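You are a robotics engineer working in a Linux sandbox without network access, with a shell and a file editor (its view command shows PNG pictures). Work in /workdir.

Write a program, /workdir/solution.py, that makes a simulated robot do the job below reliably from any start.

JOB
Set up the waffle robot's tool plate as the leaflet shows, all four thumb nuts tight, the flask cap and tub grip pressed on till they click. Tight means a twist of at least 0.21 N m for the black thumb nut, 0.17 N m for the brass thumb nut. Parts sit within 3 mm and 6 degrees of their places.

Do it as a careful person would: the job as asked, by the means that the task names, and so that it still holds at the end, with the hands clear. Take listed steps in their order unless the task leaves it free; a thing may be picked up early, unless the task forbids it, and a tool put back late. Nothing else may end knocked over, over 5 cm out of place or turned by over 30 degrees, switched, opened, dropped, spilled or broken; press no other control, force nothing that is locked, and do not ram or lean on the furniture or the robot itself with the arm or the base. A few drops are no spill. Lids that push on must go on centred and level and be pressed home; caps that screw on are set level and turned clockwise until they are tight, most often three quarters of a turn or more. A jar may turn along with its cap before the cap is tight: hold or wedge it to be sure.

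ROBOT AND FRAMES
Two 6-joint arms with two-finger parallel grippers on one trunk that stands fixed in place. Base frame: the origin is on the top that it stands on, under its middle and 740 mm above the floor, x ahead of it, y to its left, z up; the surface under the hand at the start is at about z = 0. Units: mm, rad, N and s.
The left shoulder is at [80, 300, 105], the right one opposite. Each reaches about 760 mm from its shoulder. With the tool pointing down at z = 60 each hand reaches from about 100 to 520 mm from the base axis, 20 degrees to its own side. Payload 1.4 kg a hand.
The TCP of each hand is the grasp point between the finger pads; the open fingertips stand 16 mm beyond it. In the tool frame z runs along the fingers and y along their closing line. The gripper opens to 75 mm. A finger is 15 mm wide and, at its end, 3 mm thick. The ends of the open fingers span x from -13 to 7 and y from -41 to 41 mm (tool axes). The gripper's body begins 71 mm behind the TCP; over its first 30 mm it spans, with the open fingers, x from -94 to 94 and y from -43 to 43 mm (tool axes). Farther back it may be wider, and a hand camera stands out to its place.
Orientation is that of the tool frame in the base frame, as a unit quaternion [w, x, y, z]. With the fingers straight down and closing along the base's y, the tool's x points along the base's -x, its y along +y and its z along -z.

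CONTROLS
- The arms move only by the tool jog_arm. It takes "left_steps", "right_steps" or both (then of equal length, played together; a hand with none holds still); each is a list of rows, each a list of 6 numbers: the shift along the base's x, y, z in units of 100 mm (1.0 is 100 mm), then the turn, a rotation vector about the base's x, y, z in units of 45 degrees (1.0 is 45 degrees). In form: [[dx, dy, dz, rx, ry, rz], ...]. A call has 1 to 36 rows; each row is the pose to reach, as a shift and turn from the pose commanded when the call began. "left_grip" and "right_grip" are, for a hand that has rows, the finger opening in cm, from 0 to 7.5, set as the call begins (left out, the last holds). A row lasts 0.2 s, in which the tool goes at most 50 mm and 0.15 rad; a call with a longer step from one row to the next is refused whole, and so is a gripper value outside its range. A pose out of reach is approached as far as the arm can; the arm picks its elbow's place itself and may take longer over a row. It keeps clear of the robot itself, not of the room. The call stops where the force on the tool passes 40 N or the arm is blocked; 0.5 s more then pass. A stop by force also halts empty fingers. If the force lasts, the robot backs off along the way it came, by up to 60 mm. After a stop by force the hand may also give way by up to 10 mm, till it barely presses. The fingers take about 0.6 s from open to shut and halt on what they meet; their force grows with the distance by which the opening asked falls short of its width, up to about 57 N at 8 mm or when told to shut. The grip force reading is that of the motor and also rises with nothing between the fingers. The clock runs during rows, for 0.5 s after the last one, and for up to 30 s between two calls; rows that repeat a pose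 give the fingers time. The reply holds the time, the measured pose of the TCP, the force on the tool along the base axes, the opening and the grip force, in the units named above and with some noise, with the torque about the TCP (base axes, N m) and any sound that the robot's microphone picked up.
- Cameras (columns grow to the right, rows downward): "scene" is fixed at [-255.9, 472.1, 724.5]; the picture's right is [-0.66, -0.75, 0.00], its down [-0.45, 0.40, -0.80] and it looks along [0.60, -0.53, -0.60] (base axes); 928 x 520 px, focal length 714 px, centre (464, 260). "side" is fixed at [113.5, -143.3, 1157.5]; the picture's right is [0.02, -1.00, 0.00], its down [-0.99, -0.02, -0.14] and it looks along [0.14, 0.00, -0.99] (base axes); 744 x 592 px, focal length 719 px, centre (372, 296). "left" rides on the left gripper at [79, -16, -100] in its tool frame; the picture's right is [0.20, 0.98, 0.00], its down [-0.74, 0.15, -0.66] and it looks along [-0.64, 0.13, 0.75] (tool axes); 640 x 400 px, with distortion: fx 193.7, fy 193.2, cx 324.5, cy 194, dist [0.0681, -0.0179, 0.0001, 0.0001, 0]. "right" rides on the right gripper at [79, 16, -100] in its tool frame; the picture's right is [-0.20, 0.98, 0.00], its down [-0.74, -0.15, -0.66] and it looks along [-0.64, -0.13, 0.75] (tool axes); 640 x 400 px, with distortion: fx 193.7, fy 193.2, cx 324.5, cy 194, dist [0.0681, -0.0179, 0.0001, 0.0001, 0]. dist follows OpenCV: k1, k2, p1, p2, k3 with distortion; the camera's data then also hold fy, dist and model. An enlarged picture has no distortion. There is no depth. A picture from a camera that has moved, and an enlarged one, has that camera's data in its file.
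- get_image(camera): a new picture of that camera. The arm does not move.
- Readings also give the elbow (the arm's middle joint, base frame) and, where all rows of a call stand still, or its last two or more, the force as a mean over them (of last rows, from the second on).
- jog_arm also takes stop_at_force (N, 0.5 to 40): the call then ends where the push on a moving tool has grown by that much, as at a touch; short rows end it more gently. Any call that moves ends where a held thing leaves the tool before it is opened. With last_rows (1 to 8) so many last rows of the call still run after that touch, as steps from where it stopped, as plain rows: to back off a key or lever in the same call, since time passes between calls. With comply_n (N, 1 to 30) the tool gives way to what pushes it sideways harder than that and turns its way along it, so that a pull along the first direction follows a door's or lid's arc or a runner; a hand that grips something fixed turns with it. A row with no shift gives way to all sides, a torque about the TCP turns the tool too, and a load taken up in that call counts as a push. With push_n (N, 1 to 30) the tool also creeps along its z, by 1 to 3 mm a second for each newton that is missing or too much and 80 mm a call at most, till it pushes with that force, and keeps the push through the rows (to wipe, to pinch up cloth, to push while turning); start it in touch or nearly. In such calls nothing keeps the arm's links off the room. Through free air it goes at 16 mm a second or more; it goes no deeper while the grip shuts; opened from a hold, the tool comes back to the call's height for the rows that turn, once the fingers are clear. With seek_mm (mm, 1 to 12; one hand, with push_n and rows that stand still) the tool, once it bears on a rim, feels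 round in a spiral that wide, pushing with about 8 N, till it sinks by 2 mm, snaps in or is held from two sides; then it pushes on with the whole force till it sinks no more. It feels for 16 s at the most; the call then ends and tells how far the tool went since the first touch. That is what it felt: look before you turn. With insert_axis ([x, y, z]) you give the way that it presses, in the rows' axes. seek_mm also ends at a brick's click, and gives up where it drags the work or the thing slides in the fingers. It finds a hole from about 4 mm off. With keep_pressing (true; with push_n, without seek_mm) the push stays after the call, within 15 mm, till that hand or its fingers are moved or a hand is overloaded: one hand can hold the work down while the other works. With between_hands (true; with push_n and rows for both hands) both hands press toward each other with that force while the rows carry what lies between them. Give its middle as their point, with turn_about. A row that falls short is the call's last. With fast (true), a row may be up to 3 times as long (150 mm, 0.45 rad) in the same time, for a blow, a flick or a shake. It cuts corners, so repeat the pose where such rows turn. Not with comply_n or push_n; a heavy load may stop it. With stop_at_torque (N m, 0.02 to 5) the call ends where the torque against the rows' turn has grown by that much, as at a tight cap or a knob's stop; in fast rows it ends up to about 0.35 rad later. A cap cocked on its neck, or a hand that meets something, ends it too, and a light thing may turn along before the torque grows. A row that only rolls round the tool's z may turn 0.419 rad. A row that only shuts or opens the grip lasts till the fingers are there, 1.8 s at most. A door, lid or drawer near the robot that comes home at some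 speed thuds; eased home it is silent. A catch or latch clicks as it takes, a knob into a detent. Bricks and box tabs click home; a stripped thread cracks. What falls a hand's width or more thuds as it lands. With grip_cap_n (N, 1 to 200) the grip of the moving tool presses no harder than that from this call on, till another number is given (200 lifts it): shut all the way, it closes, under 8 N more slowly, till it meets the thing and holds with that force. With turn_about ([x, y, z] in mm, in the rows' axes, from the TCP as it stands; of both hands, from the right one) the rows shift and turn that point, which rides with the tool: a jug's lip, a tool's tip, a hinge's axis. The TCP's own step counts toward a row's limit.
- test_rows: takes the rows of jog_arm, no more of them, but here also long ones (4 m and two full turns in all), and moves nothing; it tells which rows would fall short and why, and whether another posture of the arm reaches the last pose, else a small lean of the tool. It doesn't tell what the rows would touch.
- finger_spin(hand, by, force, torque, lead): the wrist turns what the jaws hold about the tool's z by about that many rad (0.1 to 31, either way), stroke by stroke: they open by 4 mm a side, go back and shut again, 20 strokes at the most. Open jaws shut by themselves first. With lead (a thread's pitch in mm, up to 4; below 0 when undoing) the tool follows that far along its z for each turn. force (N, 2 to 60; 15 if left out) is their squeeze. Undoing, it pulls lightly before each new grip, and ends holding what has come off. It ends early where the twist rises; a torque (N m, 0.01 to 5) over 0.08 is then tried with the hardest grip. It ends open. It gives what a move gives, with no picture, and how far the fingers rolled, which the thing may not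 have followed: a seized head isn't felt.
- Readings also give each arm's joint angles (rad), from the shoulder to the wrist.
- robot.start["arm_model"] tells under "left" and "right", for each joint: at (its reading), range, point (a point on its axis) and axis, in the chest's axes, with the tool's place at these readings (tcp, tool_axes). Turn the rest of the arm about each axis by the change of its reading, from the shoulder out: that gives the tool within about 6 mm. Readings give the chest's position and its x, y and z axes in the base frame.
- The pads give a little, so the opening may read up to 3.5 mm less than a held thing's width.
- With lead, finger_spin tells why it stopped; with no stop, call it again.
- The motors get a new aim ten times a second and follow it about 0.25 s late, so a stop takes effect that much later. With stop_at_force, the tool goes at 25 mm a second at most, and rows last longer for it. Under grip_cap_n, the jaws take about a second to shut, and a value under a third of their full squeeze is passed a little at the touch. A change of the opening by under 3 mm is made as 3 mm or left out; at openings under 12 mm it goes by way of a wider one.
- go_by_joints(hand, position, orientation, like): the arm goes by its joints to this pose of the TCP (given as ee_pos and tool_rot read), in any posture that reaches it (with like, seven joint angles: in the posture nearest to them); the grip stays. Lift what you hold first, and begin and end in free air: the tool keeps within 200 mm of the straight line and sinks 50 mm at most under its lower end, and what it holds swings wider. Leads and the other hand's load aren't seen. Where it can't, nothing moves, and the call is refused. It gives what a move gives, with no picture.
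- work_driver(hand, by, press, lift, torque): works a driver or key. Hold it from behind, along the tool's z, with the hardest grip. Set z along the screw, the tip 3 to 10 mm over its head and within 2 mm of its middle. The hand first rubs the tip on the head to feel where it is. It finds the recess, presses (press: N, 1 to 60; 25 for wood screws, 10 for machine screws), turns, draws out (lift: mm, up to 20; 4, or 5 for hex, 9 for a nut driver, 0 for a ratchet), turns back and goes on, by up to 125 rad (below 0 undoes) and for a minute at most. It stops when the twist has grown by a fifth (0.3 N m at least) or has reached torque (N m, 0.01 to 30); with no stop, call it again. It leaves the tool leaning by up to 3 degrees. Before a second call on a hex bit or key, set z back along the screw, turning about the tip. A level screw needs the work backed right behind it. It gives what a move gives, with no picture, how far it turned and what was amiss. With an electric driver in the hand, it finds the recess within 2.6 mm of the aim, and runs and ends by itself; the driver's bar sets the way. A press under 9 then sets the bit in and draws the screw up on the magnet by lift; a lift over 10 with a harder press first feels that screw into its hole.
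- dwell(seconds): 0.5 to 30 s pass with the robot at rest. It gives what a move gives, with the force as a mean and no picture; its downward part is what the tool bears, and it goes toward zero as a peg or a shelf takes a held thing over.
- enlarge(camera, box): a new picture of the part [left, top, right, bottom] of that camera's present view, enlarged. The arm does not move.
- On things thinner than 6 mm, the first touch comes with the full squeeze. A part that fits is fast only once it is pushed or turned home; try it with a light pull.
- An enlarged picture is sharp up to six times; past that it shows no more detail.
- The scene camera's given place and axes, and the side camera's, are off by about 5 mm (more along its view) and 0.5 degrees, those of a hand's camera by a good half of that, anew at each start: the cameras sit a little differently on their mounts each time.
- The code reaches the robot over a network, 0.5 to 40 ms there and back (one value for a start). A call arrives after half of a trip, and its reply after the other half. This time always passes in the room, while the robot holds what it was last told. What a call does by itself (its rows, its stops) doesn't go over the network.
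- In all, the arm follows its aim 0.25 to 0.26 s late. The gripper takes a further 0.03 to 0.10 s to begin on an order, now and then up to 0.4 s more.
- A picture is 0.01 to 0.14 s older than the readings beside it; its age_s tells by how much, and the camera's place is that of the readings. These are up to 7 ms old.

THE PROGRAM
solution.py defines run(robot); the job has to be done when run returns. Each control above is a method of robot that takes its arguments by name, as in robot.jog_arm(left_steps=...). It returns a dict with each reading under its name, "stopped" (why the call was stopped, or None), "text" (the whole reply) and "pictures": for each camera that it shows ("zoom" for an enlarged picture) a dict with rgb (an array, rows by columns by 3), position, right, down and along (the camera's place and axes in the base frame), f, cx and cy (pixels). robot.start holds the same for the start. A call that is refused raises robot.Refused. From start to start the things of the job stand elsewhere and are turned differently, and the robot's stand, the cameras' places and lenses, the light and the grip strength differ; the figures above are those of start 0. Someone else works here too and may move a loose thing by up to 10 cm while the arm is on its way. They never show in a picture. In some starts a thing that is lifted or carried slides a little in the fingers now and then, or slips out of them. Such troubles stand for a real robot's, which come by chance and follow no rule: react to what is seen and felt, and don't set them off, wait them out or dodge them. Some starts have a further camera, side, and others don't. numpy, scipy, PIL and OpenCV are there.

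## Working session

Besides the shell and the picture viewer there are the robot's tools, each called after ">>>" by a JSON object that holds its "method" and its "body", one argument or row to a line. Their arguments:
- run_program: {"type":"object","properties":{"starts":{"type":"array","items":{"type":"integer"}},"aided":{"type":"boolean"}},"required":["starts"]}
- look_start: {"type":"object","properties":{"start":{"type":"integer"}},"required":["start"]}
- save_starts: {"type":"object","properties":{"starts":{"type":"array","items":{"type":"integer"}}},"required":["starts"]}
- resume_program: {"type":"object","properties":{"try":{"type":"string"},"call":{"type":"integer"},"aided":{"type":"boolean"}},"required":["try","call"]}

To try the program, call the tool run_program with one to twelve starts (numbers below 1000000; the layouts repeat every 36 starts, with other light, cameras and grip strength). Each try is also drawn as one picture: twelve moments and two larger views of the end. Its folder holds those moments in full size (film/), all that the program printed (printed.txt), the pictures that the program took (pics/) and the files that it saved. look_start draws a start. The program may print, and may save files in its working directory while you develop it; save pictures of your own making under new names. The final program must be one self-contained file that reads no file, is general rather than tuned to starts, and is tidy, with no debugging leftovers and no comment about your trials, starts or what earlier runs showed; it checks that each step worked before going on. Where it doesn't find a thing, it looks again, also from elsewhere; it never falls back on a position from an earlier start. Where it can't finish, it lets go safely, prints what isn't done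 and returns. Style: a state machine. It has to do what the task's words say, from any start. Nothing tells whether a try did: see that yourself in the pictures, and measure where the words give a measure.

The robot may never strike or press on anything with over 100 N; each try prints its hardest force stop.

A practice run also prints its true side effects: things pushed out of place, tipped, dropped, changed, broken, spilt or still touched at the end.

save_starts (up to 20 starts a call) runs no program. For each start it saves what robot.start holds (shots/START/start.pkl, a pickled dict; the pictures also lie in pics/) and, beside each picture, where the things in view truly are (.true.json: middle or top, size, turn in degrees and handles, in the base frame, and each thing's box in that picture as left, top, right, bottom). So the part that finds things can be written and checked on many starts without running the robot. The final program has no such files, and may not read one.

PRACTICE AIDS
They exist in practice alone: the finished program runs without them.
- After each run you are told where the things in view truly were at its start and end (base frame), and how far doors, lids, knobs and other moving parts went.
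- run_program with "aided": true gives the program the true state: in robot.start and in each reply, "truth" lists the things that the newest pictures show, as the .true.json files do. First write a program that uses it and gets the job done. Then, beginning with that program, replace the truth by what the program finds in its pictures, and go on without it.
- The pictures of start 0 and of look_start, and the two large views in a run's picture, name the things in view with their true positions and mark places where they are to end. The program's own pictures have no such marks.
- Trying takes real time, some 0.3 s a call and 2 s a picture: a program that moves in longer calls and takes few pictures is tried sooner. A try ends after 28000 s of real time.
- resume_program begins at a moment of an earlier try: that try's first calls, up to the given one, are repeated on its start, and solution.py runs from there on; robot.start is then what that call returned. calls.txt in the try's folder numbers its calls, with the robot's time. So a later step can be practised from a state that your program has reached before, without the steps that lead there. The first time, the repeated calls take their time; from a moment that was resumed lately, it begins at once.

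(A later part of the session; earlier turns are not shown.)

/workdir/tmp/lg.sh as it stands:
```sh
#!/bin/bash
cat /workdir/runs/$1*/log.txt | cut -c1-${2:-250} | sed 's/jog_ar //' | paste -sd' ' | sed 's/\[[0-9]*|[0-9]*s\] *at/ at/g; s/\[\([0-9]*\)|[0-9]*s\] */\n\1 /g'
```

```bash
cd /workdir; cat src/f_world.py; cat src/g_hunt.py
```

```text
from e_parts import *

# ------------------------------------------------------------------------------------- world
# The filter's state holds, for each arm, its joints' offset, slop, flex and play under load and a
# twist each for its base, its fingertips and its camera's mount; for each fixed camera a twist;
# and for each body a twist about its origin, in the axes of the table or of the hand holding it.

OFFSET, SLOP, BASE, TIP, MOUNT = (slice(6 * i, 6 * i + 6) for i in (0, 1, 4, 5, 6))
SLOP_SIZE = np.array([0.13, 0.05, 0.06, 0.08, 0.1, 0.1]) * DEG
SLOP_TRAVEL = np.array([2, 15, 15, 10, 3, 3]) * DEG
ARM_ERRORS = np.r_[np.full(6, 2.5 * DEG), SLOP_SIZE, np.array([0, 0.05, 0.07, 0.15, 0.15, 0]) * DEG,
                   np.array([0, 0, 0, 0.15, 0.15, 0.1]) * DEG, 6, 6, 6, 0.4 * DEG, 0.4 * DEG, 0,
                   0.5, 0.3, 0.7, np.full(3, 0.1 * DEG), 3, 2.5, 3.5, np.full(3, 0.25 * DEG)]
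CAMERA_ERRORS = np.r_[6, 6, 6, np.full(3, 0.6 * DEG)]
PADS = 8 * Z  # where the fingers press on a part, in the tool's frame


def spread(across, up, tilt, yaw):
    """Standard deviations of a twist, from mm and degrees."""
    return np.array([across, across, up, tilt * DEG, tilt * DEG, yaw * DEG])


@dataclass(eq=False)
class Body:
    kind: Kind
    slot: slice
    local: np.ndarray = None  # its pose on the table or in the hand; None while it is not found
    hand: str = None
    width: float = 0.0  # of the place where it is held
    sway: float = 0.0  # how far it may have swung about the fingers' closing line
    misses: int = 0  # pictures in a row that should have shown it and did not
    loose: bool = False  # it may have moved since it was last seen
    merit: float = 0.0  # how convincing its best sighting was
    sure: bool = False  # a second picture has borne it out
    fitted: bool = False
    pinned: bool = False  # it is fitted and cannot leave its place
    clicked: bool = False  # it was heard to snap home
    doubted: bool = False  # it seems to be in its place, but what lies on it says otherwise
    hunted: bool = False  # a search from several sides has put it where it is
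    lead: np.ndarray = None  # the pose near which to look for it when it has gone missing
    clue: float = 0.0  # how much speaks for that pose, if it is a guess from a survey
    fell: bool = False  # it went missing from some height, so it may have turned over


class World:
    """What is known of the bodies' poses and of the robot's errors."""

    def __init__(self, fixed_cameras, joints):
        sizes = [ARM_ERRORS] * 2 + [CAMERA_ERRORS] * len(fixed_cameras)
        ends = np.cumsum([len(size) for size in sizes]).tolist()
        self.slots = {name: slice(start, end)
                      for name, start, end in zip([*SIDES, *fixed_cameras], [0] + ends, ends)}
        kinds = [kind for kind in KINDS.values() for _ in range(kind.count)]
        self.bodies = [Body(kind, slice(ends[-1] + 6 * i, ends[-1] + 6 * i + 6))
                       for i, kind in enumerate(kinds)]
        self.fingers = {hand: Body(OPEN_FINGERS, slice(-6, None), np.eye(4), hand) for hand in SIDES}
        self.errors = np.zeros(ends[-1])
        self.cov = np.diag(np.r_[np.concatenate(sizes), np.zeros(6 * len(kinds) + 6)] ** 2)
        self.joints = dict(joints)
        self.shunned = []  # hands, and poses that they could not get to

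    def named(self, name):
        return [body for body in self.bodies if body.kind.name == name]

    def found(self):
        return [body for body in self.bodies if body.local is not None]

    def missing(self):
        return [body for body in self.bodies if body.local is None]

    def loose_parts(self):
        return [body for body in self.bodies if not body.kind.fixed and not body.fitted]

    def floor(self, points):
        """The height of the plate or the table at one or many points."""
        plate = self.named('plate')[0].local
        if plate is None:
            return 0 * points[..., 2]
        return PLATE_TOP * (abs(apply(inv(plate), points)[..., :2]) < (175, 100)).all(-1)

    def settled(self, kind, pose):
        """The nearest pose in which a part lies on the table or on the plate."""
        level = kind.levelled(pose)
        return shift(z=self.floor(apply(pose, kind.shape.middle)) - lowest(kind.shape, level)) @ level

    def follow(self, hand, joints):
        """Takes new joint readings; the slop of a joint that has moved is partly forgotten."""
        kept = np.exp(-abs(joints - self.joints[hand]) / SLOP_TRAVEL)
        index = np.arange(len(self.cov))[self.slots[hand]][SLOP]
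        self.errors[index] *= kept
        self.cov[index] *= kept[:, None]
        self.cov[:, index] *= kept
        self.cov[index, index] += (1 - kept ** 2) * SLOP_SIZE ** 2
        self.joints[hand] = joints

    def joint_errors(self, hand, joints):
        errors = self.errors[self.slots[hand]]
        torques = gravity_torques(link_frames(hand, joints + errors[OFFSET]))
        loads = np.array([np.ones(6), np.ones(6), torques, np.tanh(torques / 0.05)])
        return (errors[:24].reshape(4, 6) * loads).sum(0), loads

    def base(self, hand):
        return about(shoulder(hand), self.errors[self.slots[hand]][BASE])

    def tip(self, hand):
        return nudged(np.eye(4), self.errors[self.slots[hand]][TIP])

    def mount(self, hand):
        return nudged(camera_mount(hand), self.errors[self.slots[hand]][MOUNT])

    def links(self, hand, joints=None):
        """The true frames of an arm's links and tool."""
        joints = self.joints[hand] if joints is None else joints
        frames = self.base(hand) @ link_frames(hand, joints + self.joint_errors(hand, joints)[0])
        frames[-1] = frames[-1] @ self.tip(hand)
        return frames

    def tool(self, hand, joints=None):
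        return self.links(hand, joints)[-1]

    def solve(self, hand, poses):
        """The joint readings for true tool poses, roughly, and their distance from the limits."""
        offsets = self.errors[self.slots[hand]][OFFSET]
        return solve_joints(hand, inv(self.base(hand)) @ poses @ inv(self.tip(hand)), offsets)

    def readings_for(self, hand, pose):
        """The joint readings at which the tool truly has this pose."""
        joints = self.solve(hand, pose)[0]
        offsets = self.errors[self.slots[hand]][OFFSET]
        return joints + offsets - self.joint_errors(hand, joints)[0]

    def _tool_rows(self, hand, joints, point):
        """How the state moves a point that rides with the tool."""
        frames = self.links(hand, joints)
        axes = np.einsum('jab,jb->ja', frames[:6, :3, :3], JOINT_AXES)
        by_joint = np.c_[np.cross(axes, point - frames[:6, :3, 3]), axes].T
        rows = np.zeros((6, len(self.cov)))
        own = rows[:, self.slots[hand]]
        own[:, :24] = np.hstack([by_joint * load for load in self.joint_errors(hand, joints)[1]])
        own[:, BASE] = lever(point - shoulder(hand))
        own[:, TIP] = lever(point - frames[-1, :3, 3]) @ both(frames[-1])
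        return frames[-1], rows

    def _camera_rows(self, view, point):
        if view.camera not in SIDES:
            pose = nudged(view.given, self.errors[self.slots[view.camera]])
            rows = np.zeros((6, len(self.cov)))
            rows[:, self.slots[view.camera]] = lever(point - pose[:3, 3])
            return pose, rows
        tool, rows = self._tool_rows(view.camera, view.joints, point)
        pose = tool @ self.mount(view.camera)
        rows[:, self.slots[view.camera]][:, MOUNT] = lever(point - pose[:3, 3]) @ both(tool)
        return pose, rows

    def _body_rows(self, body, point):
        tool, rows = np.eye(4), np.zeros((6, len(self.cov)))
        if body.hand:
            tool, rows = self._tool_rows(body.hand, self.joints[body.hand], point)
        rows[:, body.slot] = lever(point - apply(tool, body.local[:3, 3])) @ both(tool)
        return rows

    def pose(self, body):
        return self.tool(body.hand) @ body.local if body.hand else body.local

    def aim(self, view):
        """Gives a view the best estimate of its camera's pose."""
        view.pose = self._camera_rows(view, np.zeros(3))[0]

    def table_doubt(self, view, point):
        """How uncertain the table's height and slope at a point are, as a camera sees them."""
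        rows = self._camera_rows(view, point)[1] * np.array([0, 0, 1, 1, 1, 0])[:, None]
        return rows @ self.cov @ rows.T

    def _define(self, body, local, rows, deviations):
        """Gives a body a new pose that depends on the state as the rows say."""
        shared = rows @ self.cov
        own = shared @ rows.T + body.kind.doubt(local, deviations)
        self.cov[body.slot], self.cov[:, body.slot] = shared, shared.T
        self.cov[body.slot, body.slot] = own
        body.local, body.misses, body.loose, body.hunted = local, 0, True, False

    def put(self, body, pose, deviations, beside=None):
        """Sets a body on the table, or relative to another body."""
        rows = self._body_rows(beside, pose[:3, 3]) if beside else np.zeros((6, len(self.cov)))
        body.hand = None
        self._define(body, pose, rows, deviations)

    def take(self, body, hand, pose, deviations):
        """Makes a body, which is at this pose, ride with a hand."""
        tool, tool_rows = self._tool_rows(hand, self.joints[hand], pose[:3, 3])
        rows = both(tool).T @ (self._body_rows(body, pose[:3, 3]) - tool_rows)
        body.hand, body.sway = hand, 30 * DEG
        body.fell = body.clicked = body.doubted = False
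        self._define(body, inv(tool) @ pose, rows, deviations)

    def loosen(self, body, deviations):
        self.cov[body.slot, body.slot] += body.kind.doubt(body.local, deviations)
        body.loose = True

    def jostle(self, point):
        """Allows for a touch having shifted the parts round a point in their seats."""
        for body in self.found():
            if body.fitted and body.kind.play and norm(body.local[:2, 3] - point[:2]) < 65:
                shifts = spread(0.4, 0.05, 0.2, 0.5) * body.kind.play
                self.cov[body.slot, body.slot] += body.kind.doubt(body.local, shifts)

    def forget(self, body):
        body.lead, body.clue = self.pose(body), 0.0
        body.fell |= body.hand is not None or lowest(body.kind.shape, body.lead) > PLATE_TOP + 2
        body.local = body.hand = None
        body.fitted = body.pinned = False

    def _correct(self, change):
        self.errors += change[:len(self.errors)]
        for body in self.found():
            body.local = nudged(body.local, change[body.slot])

    def _sight_rows(self, view, body):
        """A body's pose, and how the state moves its middle relative to a camera."""
        pose = self.pose(body)
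        middle = apply(pose, body.kind.shape.middle)
        view.pose, camera_rows = self._camera_rows(view, middle)
        return pose, middle, self._body_rows(body, middle) - camera_rows

    def _absorb(self, view, body, fit, gate):
        """Updates the state with a fit, unless the surprise is beyond the gate."""
        shape, (pose, middle, rows) = body.kind.shape, self._sight_rows(view, body)
        seen = inv(view.pose) @ fit.motion @ pose @ shift(*shape.middle)
        sight = middle - view.eye
        bias = np.diag(np.r_[np.full(3, 0.08), np.full(3, 0.12 / shape.radius)] ** 2)
        bias[:3, :3] += np.outer(sight, sight) * (0.15 / shape.radius) ** 2
        bias *= 1 + 3 / view.scale_at(middle) ** 2
        damping = np.linalg.inv(np.eye(6) + fit.information @ bias)
        information, pull = damping @ fit.information, damping @ fit.pull
        total = np.zeros(len(self.cov))
        for attempt in range(3):
            gap = twist_between(pose @ shift(*shape.middle), view.pose @ seen) + rows @ total
            wanted = pull + information @ gap
            shared = self.cov @ rows.T
            expected = rows @ shared
            gain = np.linalg.inv(np.eye(6) + information @ expected)
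            if attempt == 0:
                answer = gain @ wanted
                rest = gap - expected @ answer
                surprise = answer @ expected @ answer + rest @ information @ rest + 2 * rest @ pull
                if surprise > gate:
                    return False
            change = shared @ gain @ wanted - total
            self._correct(change)
            total += change
            pose, middle, rows = self._sight_rows(view, body)
            if abs(change[:len(self.errors)]).max() < 0.5:
                break
        self.cov -= shared @ gain @ information @ shared.T
        self.cov = (self.cov + self.cov.T) / 2
        body.misses, body.loose = 0, False
        return True

    def shown_edges(self, view, body, motion=UPRIGHT):
        """The edges of a body that a view shows, or would show after a motion."""
        others = [(other.kind.shape, self.pose(other)) for other in self.found() if other is not body]
        return moved(visible_edges(view, body.kind.shape, motion @ self.pose(body), others), inv(motion))

    def _register(self, view, body, edges, widen):
        """The common motion of the edges of bodies at rest. A surprising one means slop in the arm."""
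        _, middle, rows = self._sight_rows(view, body)
        cov = rows @ self.cov @ rows.T
        broad = widen * cov + np.diag(spread(1.2, 0.8, 0.2, 0.2) ** 2)
        fit = refine(view, edges, middle, broad, search(view, edges, middle, broad), (1.5, 1.0))
        twist = twist_between(shift(*middle), fit.motion @ shift(*middle))
        cov += np.diag(spread(0.2, 0.3, 0.2, 0.2) ** 2)
        surprise = twist @ np.linalg.solve(np.eye(6) + fit.information @ cov, fit.information @ twist)
        if view.camera in SIDES and fit.support > 0.7 and surprise > 12:
            index = np.arange(len(self.cov))[self.slots[view.camera]][SLOP]
            self.cov[index, index] += (2.5 * SLOP_SIZE) ** 2
        return fit.motion if fit.support > 0.6 else None

    def _measure_all(self, view, edges, settled, widen=1):
        """Fits the bodies that have these edges, beginning with those at rest."""
        first, supports, together = {body: self.pose(body) for body in edges}, {}, None
        if settled:
            together = self._register(view, settled[0], np.vstack([edges[body] for body in settled]), widen)
        for body in settled + [body for body in edges if body not in settled]:
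            now = moved(edges[body], self.pose(body) @ inv(first[body]))
            supports[body] = self._measure(view, body, now, together if body in settled else None)
            if supports[body] >= body.kind.support:
                together = None
        return supports

    def _vagueness(self, view, body, edges):
        """How uncertain (mm) it is where a view shows a body's edges."""
        _, middle, rows = self._sight_rows(view, body)
        return edge_spread(view, edges, middle, rows @ self.cov @ rows.T) / view.scale_at(middle)

    def observe(self, view):
        """Refines everything with a picture. Tells how well it showed each body in it.

        One poor fit can mislead a camera whose place is still vague. That is undone and tried anew.
        """
        self.aim(view)
        edges = {body: self.shown_edges(view, body) for body in self.found() if body.kind.core}
        order = sorted(edges, key=lambda body: (body.loose, body.hand is not None, -len(edges[body])))
        edges = {body: edges[body] for body in order if len(edges[body]) >= 20}
        settled = [body for body in edges if not body.loose and not body.hand]
        if len(settled) < 3 or self._vagueness(view, settled[0], edges[settled[0]]) < 10:
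            return self._measure_all(view, edges, settled)
        errors, cov, bodies = self.errors.copy(), self.cov.copy(), [copy.copy(body) for body in self.bodies]
        for lead, widen in enumerate((1, 2, 4, 1.4, 3)):
            supports = self._measure_all(view, edges, settled[lead:] + settled[:lead], widen)
            if np.median([supports[body] for body in settled]) > 0.65:
                return supports
            self.errors, self.cov = errors.copy(), cov.copy()
            for body, before in zip(self.bodies, bodies):
                vars(body).update(vars(before))
        self.aim(view)
        return {}

    def measure(self, view, body, motion=None):
        """Refines everything with one body, which may be known to be seen after a motion."""
        edges = self.shown_edges(view, body)
        return self._measure(view, body, edges, motion) if len(edges) >= 20 else 0.0

    def observe_fingers(self, view):
        """Learns how a camera sits on its hand from the open fingers' outline."""
        body = self.fingers[view.camera]
        pose = self._sight_rows(view, body)[0]
        edges = moved(body.kind.shape.creases[:, :6], pose)
        support = self._measure(view, body, edges[view.shows(edges[:, :3])], None)
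        return support >= body.kind.support

    def _jolt(self, body):
        """The covariance of a sudden move: a slide between the fingers, or a push."""
        if body.hand:
            arm = lever(body.local[:3, 3] - PADS)
            return arm @ body.kind.doubt(body.local, np.r_[3.5, 0.8, 3.5, 2 * DEG, 8 * DEG, 2 * DEG]) @ arm.T
        lying = lowest(body.kind.shape, body.local) < self.floor(body.local[:3, 3]) + 1.5
        return body.kind.doubt(body.local, spread(3, 0.5, 0.5, 4) if lying else spread(2.5, 2, 2.5, 4))

    def _measure(self, view, body, edges, motion):
        """Fits one body. If it is not where it should be, looks whether it has moved a little."""
        (pose, middle, rows), kind = self._sight_rows(view, body), body.kind
        cov = rows @ self.cov @ rows.T + kind.doubt(pose, spread(0.2, 0.2, 0.1, 0.1))
        if motion is None:
            start = search(view, edges, middle, cov)
        else:
            start = twist_between(shift(*middle), motion @ shift(*middle))
        fit = refine(view, edges, middle, cov, start)
        shown = len(edges) / len(kind.shape.edges(apply(inv(pose), view.eye))[0])
        steady = kind.fixed or body.pinned or len(edges) < 40 or shown < 0.3
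        clear = steady or fit.support > kind.support + 0.35
        if clear and fit.support >= kind.support and self._absorb(view, body, fit, 30):
            return fit.support
        if not steady:
            jolt = self._jolt(body)
            cov += rows[:, body.slot] @ jolt @ rows[:, body.slot].T
            start = search(view, edges, middle, cov)
            again = refine(view, edges, middle, cov, start)
            edges = self.shown_edges(view, body, again.motion)
            if len(edges) >= 20:
                again = refine(view, edges, middle, cov, start)
            if not clear and fit.support >= max(kind.support, again.support - 0.1):
                if self._absorb(view, body, fit, 30):
                    return fit.support
            if again.support >= max(kind.support + 0.1, fit.support - 0.02):
                self.cov[body.slot, body.slot] += jolt
                if self._absorb(view, body, again, 60):
                    return again.support
        body.misses += shown > 0.6 and view.scale_at(middle) > 0.7
        return min(fit.support, kind.support - 0.01)
from g_finder import *

# -------------------------------------------------------------------------------------- hunt

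PLACES = grid(np.arange(0, 750, 50), np.arange(-900, 901, 50), [0])


def unexplained(world, view):
    """A copy of a view without the edges of the robot's hand and of the known bodies."""
    rest = copy.copy(view)
    rest.blocked, rest.cache = view.blocked.copy(), {}
    for body in world.found():
        edges = world.shown_edges(view, body)
        ends = edges[:, None, :3] + edges[:, None, 3:] * body.kind.shape.spacing * np.array([[-0.6], [0.6]])
        cv2.polylines(rest.blocked, list(view.project(ends)[0].round().astype(np.int32)), False, 1, 4)
    for shape, place in view.screens:
        view.fill(rest.blocked, apply(view.pose @ place, shape.solids[0]))
    return rest


@dataclass
class Guess:
    """Where a part may be."""
    pose: np.ndarray
    support: float
    evidence: float  # grows with the number of its edges that are seen
    certain: bool  # several views show it plainly


class Hunt:
    """The search for a part that has fallen or was moved, and may lie any way and on anything."""

    def __init__(self, world, body, likely=()):
        self.world, self.body, self.kind, self.poses = world, body, body.kind, list(likely)
        self.terrain, self.views = terrain_of(world), []

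    def sweep(self, view, places, count=10):
        """Poses round the places at which the part's edges and colour agree best with a picture."""
        kind, found = self.kind, []
        colours = colour_maps(view)
        paint = cv2.blur(colours[kind.colour], (5, 5)) if colours else np.zeros((1, 1))
        blur = max(2.0, kind.shape.radius / 22)
        yaws = 2 * np.pi * midpoints(int(2.1 * kind.shape.radius / blur))
        across = 50 * (midpoints(int(26 / blur)) - 0.5)
        for place in places[view.within(view.project(places)[0], -30)]:
            spots = place * (1, 1, 0) + grid(across, across, [0])
            tops = np.c_[spots[:, :2], self.terrain.under(self.terrain.bare, UPRIGHT, spots)[1]]
            spots[:, 2] = self.world.floor(spots)
            spots = np.r_[spots, tops[(tops[:, 2] > spots[:, 2] + 2) & (tops[:, 2] < 125)]]
            for rest in kind.rests:
                core = apply(rest, Z * np.mean(kind.core[2:]))
                pixels = view.project(spots + core * Z)[0]
                tints = view.lookup(paint, pixels) * view.within(pixels)
                folds = kind.folds or len(yaws) if abs(rest[2, 2]) > 0.9 else 1
                for yaw in yaws[:-(-len(yaws) // folds)]:
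                    pose = shift(*place) @ turn(Z, yaw) @ shift(*-core[:2]) @ rest
                    edges = moved(np.hstack(kind.shape.edges(apply(inv(pose), view.eye))), pose)
                    edges = edges[::max(1, len(edges) // 70)]
                    pixels = view.project(edges[:, :3] + (spots - place)[:, None])[0]
                    scores = view.agreement(pixels, edge_normals(view, edges)[1], blur * view.scale_at(place))
                    scores += 0.2 * tints
                    found.append((scores.max(), shift(*spots[scores.argmax()] - place) @ pose))
        best = []
        for _, pose in sorted(found, key=lambda each: -each[0])[:20 * count]:
            gaps = [kind.mismatch(pose, other) for other in best]
            if len(best) < count and all(far > 4 * blur or angle > 25 * DEG for far, angle in gaps):
                best.append(pose)
        return best

    def weigh(self, pose):
        """Fits the part to all views at once."""
        body, kind, seen = self.body, self.kind, {}
        others = [(other.kind.shape, self.world.pose(other)) for other in self.world.found()]
        cov = kind.doubt(pose, spread(2.5, 4, 6, 4))
        for view in self.views[::-1] * 3:
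            edges, middle = visible_edges(view, kind.shape, pose, others), apply(pose, kind.shape.middle)
            if len(edges) > max(20, 0.4 * len(kind.shape.edges(apply(inv(pose), view.eye))[0])):
                fit = refine(view, edges, middle, cov, search(view, edges, middle, cov), (2.0, 1.4, 1.0))
                pose, seen[view] = fit.motion @ pose, (fit.support, len(edges))
                cov = np.linalg.solve(np.eye(6) + cov @ fit.information / 30, cov)
                cov += kind.doubt(pose, spread(0.4, 0.4, 0.3, 0.3))
        if not seen:
            return Guess(pose, 0.0, 0.0, False)
        supports, counts = np.array(list(seen.values())).T
        points = outline_points(kind.shape)
        placed = apply(pose, points)
        sunk = np.percentile(self.world.floor(placed) - placed[:, 2], 97)
        afloat = self.terrain.gap(self.terrain.narrow, pose, points)
        supports -= 0.05 * max(max(sunk, afloat) - (2 if len(seen) > 1 else 6), 0)
        overturned = body.lead is not None and not kind.same_side_up(pose, body.lead)
        evidence = kind.evidence(counts, supports - 0.1 * (overturned and not (body.fell or body.clue))).sum()
        leaning = kind.upright(pose)[2] < np.cos(8 * DEG)
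        certain = len(seen) > 1 and supports.mean() > kind.plain + 0.08 * leaning
        return Guess(pose, supports.mean(), evidence, certain)

    def add(self, view, places):
        """Takes in another view. Gives the guess that the views bear out best, if there is one."""
        self.views.append(unexplained(self.world, view))
        self.poses += self.sweep(self.views[-1], places)
        self.poses += [view.pose @ each.seen for each in sightings(self.world, view, [self.kind])[:3]]
        guesses = sorted(map(self.weigh, self.poses), key=lambda guess: -guess.evidence)[:4]
        guesses += [self.weigh(pose) for guess in guesses for pose in self.kind.reversals(guess.pose)]
        guesses = [guess for guess in guesses if guess.support > self.kind.plain - 0.12]
        self.poses += [guess.pose for guess in guesses]
        return max(guesses, key=lambda guess: guess.evidence, default=None)

    def enter(self, view, pose):
        """Puts the body into the world at a pose that the views bear out."""
        world, body = self.world, self.body
        level = world.settled(self.kind, pose)
        distance, angle = self.kind.mismatch(pose, level)
        if distance < 2.5 and angle < 3 * DEG:
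            world.put(body, level, spread(2, 0.5, 0.5, 2))
        else:
            world.put(body, pose, spread(2, 2, 2, 2))
        world.measure(view, body)
        body.sure = body.hunted = True
```

```bash
cd /workdir; python3 tmp/m.py tmp/m.png 2 1 runs/062_start184/v099.jpg runs/062_start184/v109.jpg runs/062_start184/v113.jpg runs/062_start184/v097.jpg; cat src/d_views.py
```

```text
from c_shapes import *

# ------------------------------------------------------------------------------------- views

SHADES = 32


def picture_pose(picture):
    axes = np.array([picture['right'], picture['down'], picture['along']], float).T
    left, _, right = np.linalg.svd(axes)
    return frame(left @ right, picture['position'])


def lens_matrix(picture):
    return np.array([[picture['f'], 0, picture['cx'] - 0.5],
                     [0, picture.get('fy', picture['f']), picture['cy'] - 0.5], [0, 0, 1]])


def undistorted(picture, focal, corner, size):
    """A window of an ideal camera, filled from a picture, and how deep in the picture each pixel lies."""
    ideal = lens_matrix({'f': focal, 'cx': -corner[0], 'cy': -corner[1]})
    u, v = cv2.initUndistortRectifyMap(lens_matrix(picture), np.array(picture.get('dist', np.zeros(5))),
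                                       None, ideal, size.tolist(), cv2.CV_32F)
    height, width = picture['rgb'].shape[:2]
    rgb = cv2.remap(picture['rgb'], u, v, cv2.INTER_CUBIC, borderMode=cv2.BORDER_REPLICATE)
    return rgb, np.minimum(np.minimum(u, width - 1 - u, out=u), np.minimum(v, height - 1 - v, out=v))


def stitch(whole, tiles):
    """One undistorted picture from enlarged tiles, with the exposure of the whole picture."""
    focal = float(np.median([tile['f'] for tile in tiles]))
    spans = np.array([(np.array([(0, 0), tile['rgb'].shape[1::-1]]) - (tile['cx'], tile['cy']))
                      * focal / tile['f'] for tile in tiles])
    corner = spans[:, 0].min(0)
    spans = (spans - corner).astype(int)
    backdrop, depth = undistorted(whole, focal, corner, spans[:, 1].max(0))
    result, weights = backdrop.copy(), np.full(depth.shape, 1e-3, np.float32)
    for tile, (start, end) in zip(tiles, spans):
        rgb, inside = undistorted(tile, focal, corner + start, end - start)
        window = np.s_[start[1]:end[1], start[0]:end[0]]
        shared = (inside > 0) & (depth[window] > 0) & (rgb[..., 0] < 240)
        gain = (backdrop[window][shared].sum(0) + 1) / (rgb[shared].sum(0) + 1)
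        weight = np.clip(inside, 0, 30) ** 2
        result[window] = cv2.blendLinear(result[window], cv2.transform(rgb, np.diag(gain)),
                                         weights[window], weight)
        weights[window] += weight
    return dict(whole, rgb=result, f=focal, fy=focal, cx=-corner[0], cy=-corner[1],
                blank=(weights < 0.5) & (depth < 0))


class View:
    """An undistorted picture with the present estimate of its camera's pose."""

    def __init__(self, camera, picture):
        self.camera = camera
        self.given = picture_pose(picture)
        self.pose = self.given
        self.focal, self.centre = picture['f'], lens_matrix(picture)[:2, 2]
        self.rgb = picture['rgb']
        self.size = np.array(self.rgb.shape[1::-1])
        self.blocked = picture.get('blank', np.zeros(self.rgb.shape[:2])).astype(np.uint8)
        self.screens = []  # (shape, pose in the camera's frame) of the camera's own hand
        self.cache = {}

    @property
    def eye(self):
        return self.pose[:3, 3]

    def project(self, points):
        """Pixels and depths of points."""
        local = (points - self.eye) @ self.pose[:3, :3]
        depth = np.maximum(local[..., 2], 1e-3)
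        return local[..., :2] / depth[..., None] * self.focal + self.centre, depth

    def scale_at(self, point):
        """Pixels for each mm at a point."""
        return self.focal / max(self.project(point)[1], 30.0)

    def lookup(self, image, pixels):
        """The image's values at the pixels; it may be a reduced copy of the picture."""
        ratio = image.shape[1] / self.size[0]
        u = np.clip((pixels[..., 0] + 0.5) * ratio, 0, image.shape[1] - 1).astype(np.int32)
        v = np.clip((pixels[..., 1] + 0.5) * ratio, 0, image.shape[0] - 1).astype(np.int32)
        return image.reshape(-1, *image.shape[2:]).take(v * image.shape[1] + u, 0)

    def within(self, pixels, margin=3):
        return ((pixels > margin) & (pixels < self.size - 1 - margin)).all(-1)

    def shows(self, points):
        """Which points lie in the picture, clear of the robot's arms."""
        pixels, depth = self.project(points)
        return self.within(pixels) & (depth > 20) & (self.lookup(self.blocked, pixels) == 0)

    def fill(self, image, corners, value=1):
        """Paints the outline of a convex solid."""
        pixels, depth = self.project(corners)
        pixels = np.clip(pixels[depth > 10], -3e4, 3e4)
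        if len(pixels) > 2:
            cv2.fillConvexPoly(image, cv2.convexHull(pixels.round().astype(np.int32)), value)

    def smooth(self, sigma):
        """The blurred picture, with so many SHADES to each of its levels."""
        if ('smooth', sigma) not in self.cache:
            self.cache['smooth', sigma] = cv2.GaussianBlur(self.rgb * np.int16(SHADES), (0, 0), sigma)
        return self.cache['smooth', sigma]

    def agreement(self, pixels, normals, blur):
        """How well the picture's edges agree, within a blur, with edges at each row of pixels."""
        x, y = normals.T
        doubled = np.c_[x * x - y * y, 2 * x * y].astype(np.float32) / (127 * len(normals))
        return self.lookup(self._edge_field(blur), pixels).reshape(len(pixels), -1) @ doubled.ravel()

    def _edge_field(self, blur):
        """Edges as vectors up to 127 long at twice their normal's angle, spread over some pixels."""
        level = int(np.clip(round(2 * np.log2(max(blur, 1.0))), 0, 11))
        if ('field', level) not in self.cache:
            sigma = 2 ** (level / 2)
            step = max(1, int(sigma / 2))
            image = cv2.resize(self._thin_edges().astype(np.float32), None, fx=1 / step, fy=1 / step,
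                               interpolation=cv2.INTER_AREA)
            cv2.GaussianBlur(image, (0, 0), sigma / step, image)
            image /= np.maximum(0.4 / sigma, np.hypot(image[..., :1], image[..., 1:]) / 127)
            image[[0, -1]], image[:, [0, -1]] = 0, 0
            self.cache['field', level] = image.round(out=image).astype(np.int8)
        return self.cache['field', level]

    def _thin_edges(self):
        if 'thin' not in self.cache:
            image = self.smooth(1.2)
            gains = 45 / (image.mean(2, np.float32, keepdims=True) * 0.05 + 4 * SHADES)
            gx, gy = (cv2.Sobel(image, -1, *order) for order in ((1, 0), (0, 1)))
            for slopes in (gx, gy):
                np.multiply(slopes, gains, out=slopes, casting='unsafe')
            thin = cv2.Canny(gx, gy, 50, 90, L2gradient=True)
            where = np.nonzero((thin > 0) & (self.blocked == 0))
            gx, gy = gx[where] / 200, gy[where] / 200
            xx, xy, yy = (gx * gx).sum(1), (gx * gy).sum(1), (gy * gy).sum(1)
            self.cache['thin'] = np.zeros((*thin.shape, 2), np.int8)
            self.cache['thin'][where] = 127 * np.c_[xx - yy, 2 * xy] / (xx + yy + 0.6)[:, None]
        return self.cache['thin']

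    def nearest_edges(self, pixels, normals, reach):
        """How far along each normal the likeliest edge lies (pixels), and its strength (0 to 1)."""
        sigma, step = (0.7, 0.5) if reach < 5 else (1.2, 1.0) if reach < 12 else (2.0, 2.0)
        count = int(np.ceil(reach / step)) + 2
        offsets = np.arange(-count, count + 1) * step
        line = pixels[:, None] + normals[:, None] * offsets[:, None]
        profile = 0
        for aside in (-1.5, 0, 1.5):
            spots = (line + aside * sigma * normals[:, None, ::-1] * (1, -1)).astype(np.float32)
            profile = profile + cv2.remap(self.smooth(sigma), spots, None, cv2.INTER_LINEAR,
                                          borderMode=cv2.BORDER_REPLICATE) / np.float32(3 * SHADES)
        slope = norm(profile[:, 2:] - profile[:, :-2]) * (sigma + 0.6) / (2 * step)
        before, here, after, offsets = slope[:, :-2], slope[:, 1:-1], slope[:, 2:], offsets[2:-2]
        contrast = (here / (profile[:, 2:-2].mean(2) * 0.05 + 4)) ** 2
        strength = np.where((here >= before) & (here > after), contrast / (contrast + 1), 0)
        merit = strength * (here / (here.max(1, keepdims=True) + 1e-6)) ** 0.3
        best = np.arange(len(pixels)), (merit * np.exp(-1.4 * (offsets / reach) ** 2)).argmax(1)
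        bend = np.minimum(before[best] - 2 * here[best] + after[best], -1e-6)
        fraction = np.clip(0.5 * (before[best] - after[best]) / bend, -0.5, 0.5)
        return offsets[best[1]] + step * fraction, strength[best]


def visible_edges(view, shape, pose, others=()):
    """Points and tangents (six columns) of the edges that a posed shape shows in a view."""
    points, tangents = shape.edges(apply(inv(pose), view.eye))
    edges = np.c_[apply(pose, points), tangents @ pose[:3, :3].T]
    sight = unit(edges[:, :3] - view.eye)
    edges = edges[view.shows(edges[:, :3]) & (abs((sight * edges[:, 3:]).sum(1)) < 0.96)]
    screens = [(other, view.pose @ place, 1.0) for other, place in view.screens]
    for other, place, grow in screens + [(*each, 0.3) for each in others]:
        if len(edges):
            back = inv(place)
            edges = edges[~other.hides(apply(back, edges[:, :3]), apply(back, view.eye), grow)]
    return edges


def moved(edges, motion):
    return np.c_[apply(motion, edges[:, :3]), edges[:, 3:] @ motion[:3, :3].T]


def about(point, twist):
    """The motion of a twist about a point."""
    return nudged(shift(*point), twist) @ shift(*-point)


def edge_normals(view, edges):
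    """The edges' pixels, their normals in the picture, and the pixels that a mm moves them."""
    pixels, depth = view.project(edges[:, :3])
    normals = unit(view.project(edges[:, :3] + 0.1 * edges[:, 3:])[0] - pixels)[:, ::-1] * (-1, 1)
    axes = view.pose[:3, :3]
    off_axis = ((pixels - view.centre) * normals).sum(1)[:, None]
    return pixels, normals, (normals @ axes[:, :2].T * view.focal - off_axis * axes[:, 2]) / depth[:, None]


def edge_spread(view, edges, centre, cov):
    """The standard deviation (pixels) that an uncertain twist gives the edges' places."""
    gains = edge_normals(view, edges)[2]
    rows = np.c_[gains, np.cross(edges[:, :3] - centre, gains)]
    return float(np.sqrt(np.percentile(((rows @ cov) * rows).sum(1), 90)))


def search(view, edges, centre, cov):
    """The likely twist about a centre that lays the edges best on those of the picture."""
    spread = edge_spread(view, edges, centre, cov)
    finest = max(1.5, 0.6 * view.scale_at(centre))
    if spread < finest:
        return np.zeros(6)
    random = np.random.default_rng(0)
    edges = edges[random.permutation(len(edges))[:260]]
    normals = edge_normals(view, edges)[1]
    values, vectors = np.linalg.eigh(cov)
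    root = vectors * np.sqrt(np.maximum(values, 0))
    seeds, width, count = np.zeros((1, 6)), 1.2, 3000 if spread > 5 * finest else 800
    while True:
        blur = max(finest, spread * width / 4.5)
        draws = np.r_[seeds, np.repeat(seeds, count // len(seeds), 0)]
        draws[len(seeds):] += width * random.standard_normal((len(draws) - len(seeds), 6))
        twists = draws @ root.T
        turns = Rotation.from_rotvec(twists[:, 3:]).as_matrix()
        points = (edges[:, :3] - centre) @ turns.transpose(0, 2, 1) + centre + twists[:, None, :3]
        scores = view.agreement(view.project(points)[0], normals, blur)
        order = np.argsort(0.002 * (draws ** 2).sum(1) - scores)
        if spread * width < 1.5 * finest:
            return twists[order[0]]
        seeds, width, count = draws[order[:12]], width / 2.2, 720


@dataclass
class Fit:
    """Where a picture puts some edges."""
    motion: np.ndarray  # takes them from where they were expected to where they are seen
    information: np.ndarray  # of a further twist about the moved centre
    pull: np.ndarray  # the information times the further twist that the picture alone asks for
    support: float  # the share of the edges that the picture shows


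def refine(view, edges, centre, cov, start, rounds=(2.5, 2.0, 1.5, 1.2, 1.0, 1.0)):
    """Fits edges to a picture by a twist that is expected within cov of the start."""
    scale = view.scale_at(centre)
    twist, unit_reach = np.zeros(6), max(2.0, 0.8 * scale)
    for widen in rounds:
        motion = about(centre + start[:3], twist) @ about(centre, start)
        now = moved(edges, motion)
        pixels, normals, gains = edge_normals(view, now)
        offsets, strengths = view.nearest_edges(pixels, normals, unit_reach * widen)
        closeness = 1 / (1 + (offsets / (0.35 * unit_reach * widen)) ** 2)
        weights = strengths * closeness / (3 * (0.4 ** 2 + (0.12 * scale) ** 2))
        rows = np.c_[gains, np.cross(now[:, :3] - apply(motion, centre), gains)]
        information, pull = rows.T @ (rows * weights[:, None]), rows.T @ (weights * offsets)
        twist = np.linalg.solve(np.eye(6) + cov @ information, cov @ (pull + information @ twist))
    near = np.exp(-(offsets / (0.6 * unit_reach)) ** 4)
    return Fit(motion, information, pull, float(np.mean(np.minimum(1, 1.6 * strengths) * near)))


def ball_points(centre, radius):
    return centre + radius * unit(grid(*[(-1, 0, 1)] * 3))


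def block_robot(view, links):
    """Marks where the arms (their links' frames, by hand) and the camera pole hide the table."""
    rods = [((0, 0, 0), (0, 0, 60), 60), ((0, 0, 60), (-300, 0, 800), 35)]
    for hand, frames in links.items():
        yaw, upper, elbow, pitch, swing, roll = frames[:6, :3, 3]
        rods += [(yaw * (1, 1, 0), yaw, 48), (upper, elbow, 55)]
        if hand != view.camera:
            knee = apply(frames[2], (20, 0, 60))
            rods += [(elbow, knee, 60), (knee, pitch, 45), (pitch, swing, 50),
                     (swing, apply(frames[4], (90, 0, 0)), 40),
                     (roll, apply(frames[6], (-44, 0, -75)), 50),
                     (apply(frames[6], (-30, -45, -60)), apply(frames[6], (-30, 45, -60)), 50),
                     (apply(frames[6], (0, -25, -10)), apply(frames[6], (0, 25, -10)), 30),
                     (apply(frames[6], (0, 0, -115)), apply(frames[6], (88, 0, -111)), 32)]
    for start, end, radius in rods:
        stops = np.linspace(start, end, 5)
        for pair in zip(stops, stops[1:]):
            view.fill(view.blocked, np.vstack([ball_points(stop, radius) for stop in pair]))
```

View /workdir/tmp/m.png

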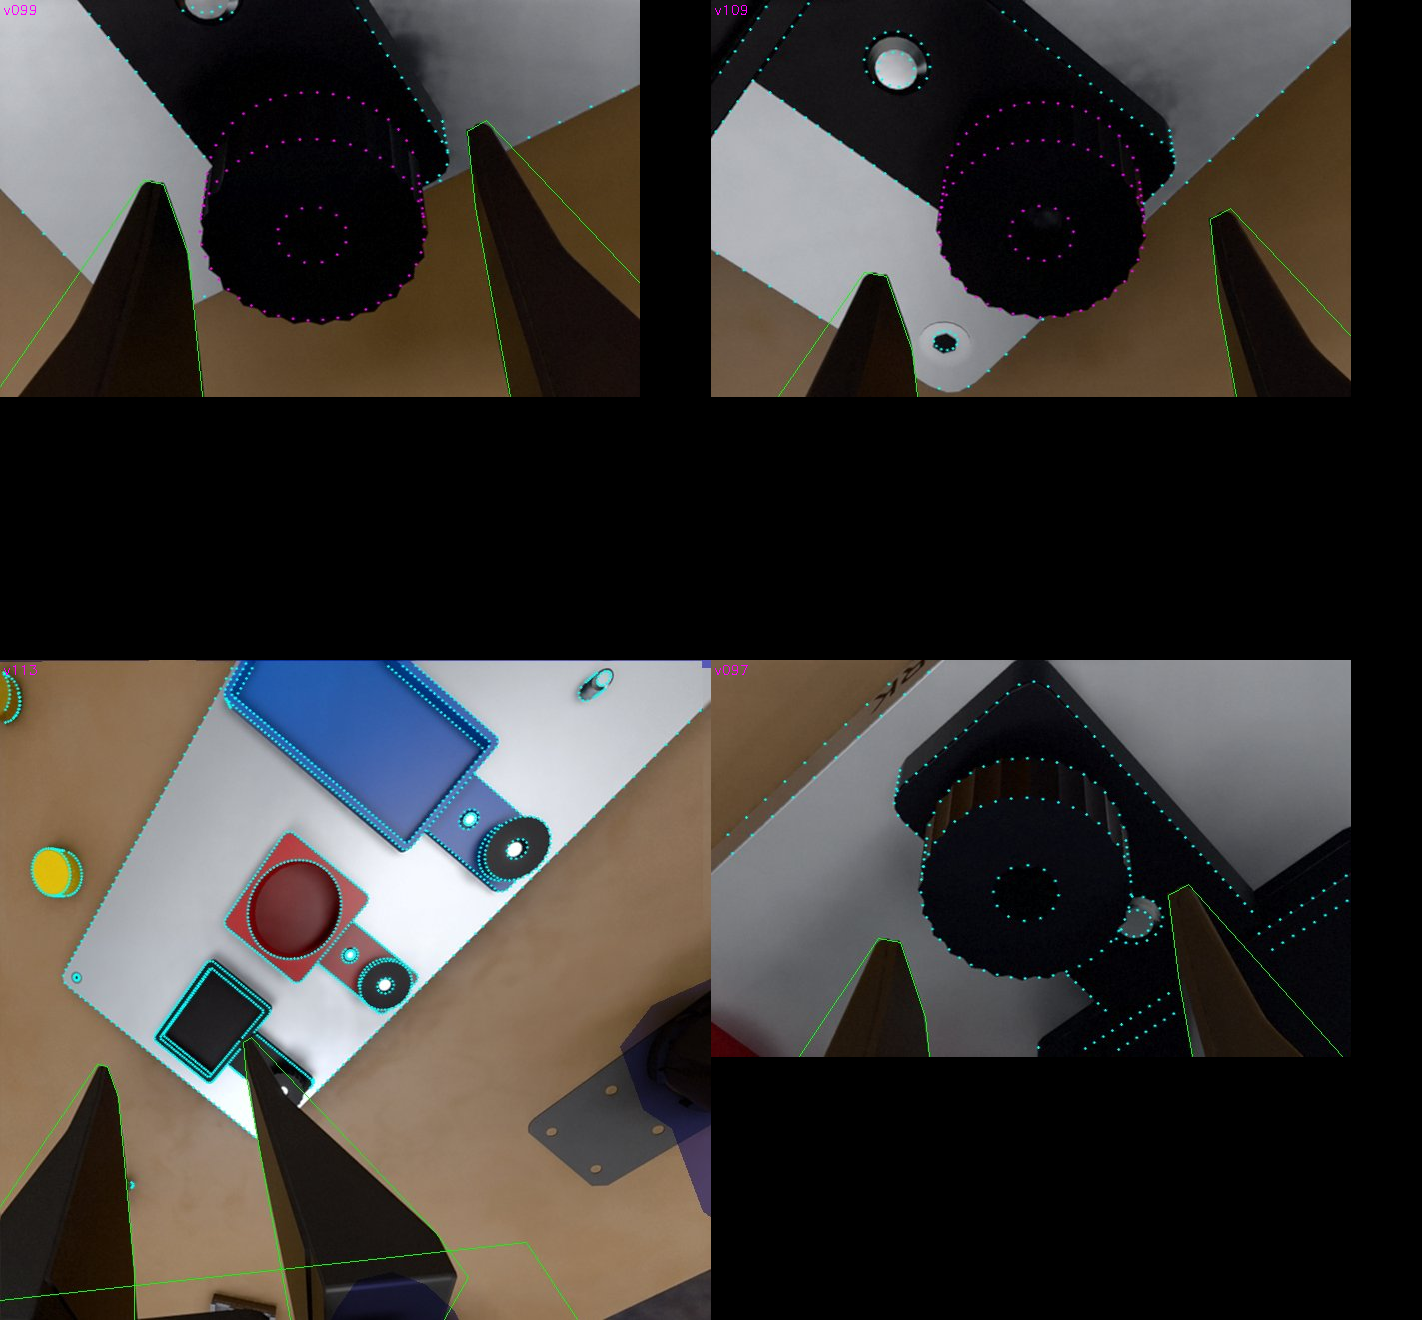

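```bash
cd /workdir; tmp/lg.sh 062_start186 200 | grep -v "test_rows" | sed -n '/^566 /,/^620 /p' | head -80; ls runs/062_start186/v*.jpg | tail -22 | head -5
```

```text
566 APPROACH grip right w32+14 tilt -19 skew 0,10 at [619 -184 11] -> [392 -385 11] 
567 r 19 [316.1 -298.7 -18.3]  -> [619.5 -204.3 104.6] F [-9 1 -2] M [0.02 -0.04 0.01] gap 26.5 0.1   t825  at [-0.9 -2.0 1.0] 
568 r 1 [0.0 0.0 0.0] {'right_grip': 4.6} -> [620.0 -204.7 104.8] F [-5 0 -1] M [-0.01 -0.06 0.02] gap 45.6 0.1   t826 
569 view 150 right stand 0.99 grip 0.73 
570 r 4 [3.3 3.1 -43.1]  -> [620.1 -200.7 57.0] F [-5 0 -1] M [0.02 0.05 0.03] gap 45.6 0.0   t828  at [-1.3 0.9 -1.3] 
571 view 151 right grip 0.94 
572 r 2 [1.6 1.1 -19.0]  -> [622.3 -200.0 40.1] F [7 -0 1] M [0.05 0.09 0.01] gap 45.6 0.1   t829  at [0.4 -0.3 1.8] 
573 view 152 right grip 0.95 
573 GRASP  
574 r 2 [-2.6 -0.1 -11.4]  -> [623.4 -200.9 30.4] F [-11 0 -1] M [0.00 -0.07 -0.01] gap 45.6 0.0   t830  at [1.6 -0.9 -1.4] 
575 r 1 [-1.2 0.7 3.7]  -> [620.9 -200.2 30.8] F [-8 1 -1] M [-0.02 -0.06 -0.04] gap 45.6 0.0   t831  at [-0.8 -0.2 -0.9] 
576 r 1 [2.3 0.1 -3.0]  -> [623.4 -200.2 29.3] F [6 0 1] M [0.00 0.06 -0.06] gap 45.6 0.1   t832  at [1.7 -0.1 1.6] 
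577 r 1 [0.0 0.0 0.0] {'grip_cap_n': 200.0, 'right_grip': 0.0} -> [623.1 -199.5 30.2] F [1 -1 3] M [-0.07 0.04 0.00] gap 32.5 49.8   t833 
578 r 2 [-0.1 0.9 11.8]  -> [622.2 -199.7 39.1] F [9 -0 -0] M [0.00 0.02 0.00] gap 31.6 50.2   t834  at [-0.9 -0.2 0.6] 
579 view 153 right grip 0.89 
579 held err [229.0 201.4 8.9][-2.7 -8.6 35.7] slide [-1.1 -0.1 2.4][3.2 -0.2 0.5] 
579 CARRY  
580 r 22 [-237.5 -210.1 -3.8]  -> [385.9 -408.0 38.6] F [-0 0 2] M [0.01 0.00 0.07] gap 31.6 50.1   t839  at [3.2 -2.1 0.5] 
581 view 154 right grip 0.87 
581 held err [1.4 -1.7 11.7][0.0 0.3 -0.2] slide [-1.2 -0.3 2.2][3.1 0.1 0.5] 
581 SET_DOWN  
582 r 2 [-1.2 2.8 -6.8]  -> [383.9 -406.0 31.3] F [-1 0 1] M [-0.02 0.08 -0.05] gap 31.6 50.3   t840  at [-0.4 0.1 0.2] 
583 r 3 [0.4 -0.2 -4.6]  -> [384.3 -405.8 27.2] F [2 -3 3] M [-0.08 0.11 0.01] gap 31.5 50.0   t841  at [0.1 0.4 0.6] 
583 RELEASE [0.1 0.4 0.2][0.2 -0.2 -0.1] 
584 r 1 [0.0 0.0 0.0] {'right_grip': 3.7} -> [384.6 -406.3 27.4] F [-3 2 -1] M [0.01 0.01 -0.02] gap 37.4 0.0   t842 
585 r 4 [-0.2 0.7 31.3]  -> [384.7 -405.8 56.2] F [-0 0 -3] M [0.00 -0.06 0.01] gap 37.4 0.0   t843  at [0.0 0.2 0.7] 
586 view 155 right grip 0.96 
586 CHOOSE tub grip try 1 missing [] 
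588 APPROACH grip right w32+14 tilt 50 skew 0 at [392 -385 11] -> [167 115 0] 
589 r 30 [-8.1 -5.9 43.5]  -> [375.7 -412.5 101.7] F [-1 1 1] M [0.00 0.04 -0.04] gap 37.4 0.0   t852  at [-0.3 -1.2 0.1] 
590 r 1 [0.0 0.0 0.0] {'right_grip': 4.6} -> [375.6 -412.2 101.3] F [2 -1 1] M [0.00 0.08 0.02] gap 46.4 0.1   t853 
591 view 156 right stand 0.95 brush 0.82 grip 0.87 
592 r 4 [2.2 -0.2 -48.9]  -> [378.2 -412.5 53.4] F [-0 1 2] M [-0.02 0.10 -0.01] gap 46.4 0.0   t854  at [0.3 0.4 0.5] 
593 view 157 right grip 0.90 stand 1.00 
594 r 2 [-0.4 0.3 -21.0]  -> [377.5 -412.8 32.6] F [-1 1 3] M [-0.03 0.05 0.01] gap 46.4 0.1   t855  at [-0.3 -0.6 0.3] 
595 view 158 right grip 0.90 stand 1.00 
595 GRASP  
596 r 1 [0.3 0.5 -5.8]  -> [377.4 -412.0 25.8] F [-4 4 1] M [-0.01 0.09 -0.06] gap 46.4 0.1   t856  at [-0.4 0.3 -0.9] 
597 r 1 [-0.3 -0.8 -4.2]  -> [378.2 -411.7 23.1] F [-2 1 0] M [0.03 -0.04 0.01] gap 46.4 0.1   t857  at [0.4 0.6 0.4] 
598 r 1 [0.0 0.0 0.0] {'grip_cap_n': 200.0, 'right_grip': 0.0} -> [378.5 -412.7 22.3] F [-2 3 0] M [-0.03 -0.02 -0.02] gap 31.3 49.7   t858 
599 r 2 [0.2 0.2 10.1]  -> [378.3 -412.8 30.7] F [1 -1 -2] M [0.00 -0.02 -0.03] gap 31.1 49.8   t859  at [-0.2 -0.2 0.4] 
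600 view 159 right stand 0.98 grip 0.98 
600 held err [225.7 -500.1 19.6][97.4 38.9 -91.2] slide [-0.6 -0.1 -0.4][0.2 0.1 0.1] 
600 CARRY  
601 r 28 [-78.7 433.9 183.8]  -> [298.5 22.7 213.2] F [2 4 0] M [-0.03 0.08 0.03] gap 31.1 49.3   t866 
602 r 28 [-153.7 103.2 -172.7]  -> [151.3 119.8 246.3] F [0 -0 1] M [-0.01 0.01 -0.03] gap 0.0 37.2 stopped in row 17 (right hand): the held thing left the tool; the commanded pose   at [2.4 -4.7 199.7] 
602 !! Slipped 
602 LOSE_LOAD  
603 r 1 [0.0 0.0 0.0] {'right_grip': 7.5} -> [151.0 119.8 246.4] F [-0 1 0] M [0.00 0.01 0.02] gap 74.8 0.0   t871 
604 r 4 [-1.0 -0.3 31.0]  -> [150.6 119.8 275.5] F [3 -6 -5] M [0.04 0.09 0.00] gap 74.8 0.0   t873  at [-1.0 1.2 -1.3] 
604 SEARCH  
606 r 23 [11.4 -114.0 290.5]  -> [162.6 5.6 566.4] F [-1 1 6] M [-0.07 -0.05 -0.06] gap 74.8 0.1   t878 
607 r 23 [-54.6 -25.4 -278.1]  -> [107.4 -20.1 289.3] F [1 1 3] M [-0.05 0.07 -0.02] gap 74.8 0.0   t883  at [-0.6 0.3 1.1] 
610 view 160 right holder 0.92 tub 0.75 plate 0.93 dock 0.56 cradle 0.96 clamp 0.94 nut 0.83 nut 0.82 nut 0.83 flask 0.63 body 0.77 skewer 0.96 
610 hunt grip 18 poses -> [116.9 314.4 8.0][5 -123 -126] 0.90 33 False 18s 
615 r 21 [39.1 211.2 -107.6]  -> [146.4 190.1 183.0] F [-1 -5 -2] M [0.01 0.04 -0.03] gap 74.8 0.0   t899  at [0.0 0.3 -0.6] 
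620 view 161 right dock 0.57 nut 0.66 plate 0.91 clamp 0.97 body 0.82 
runs/062_start186/v149.jpg
runs/062_start186/v150.jpg
runs/062_start186/v151.jpg
runs/062_start186/v152.jpg
runs/062_start186/v153.jpg
```

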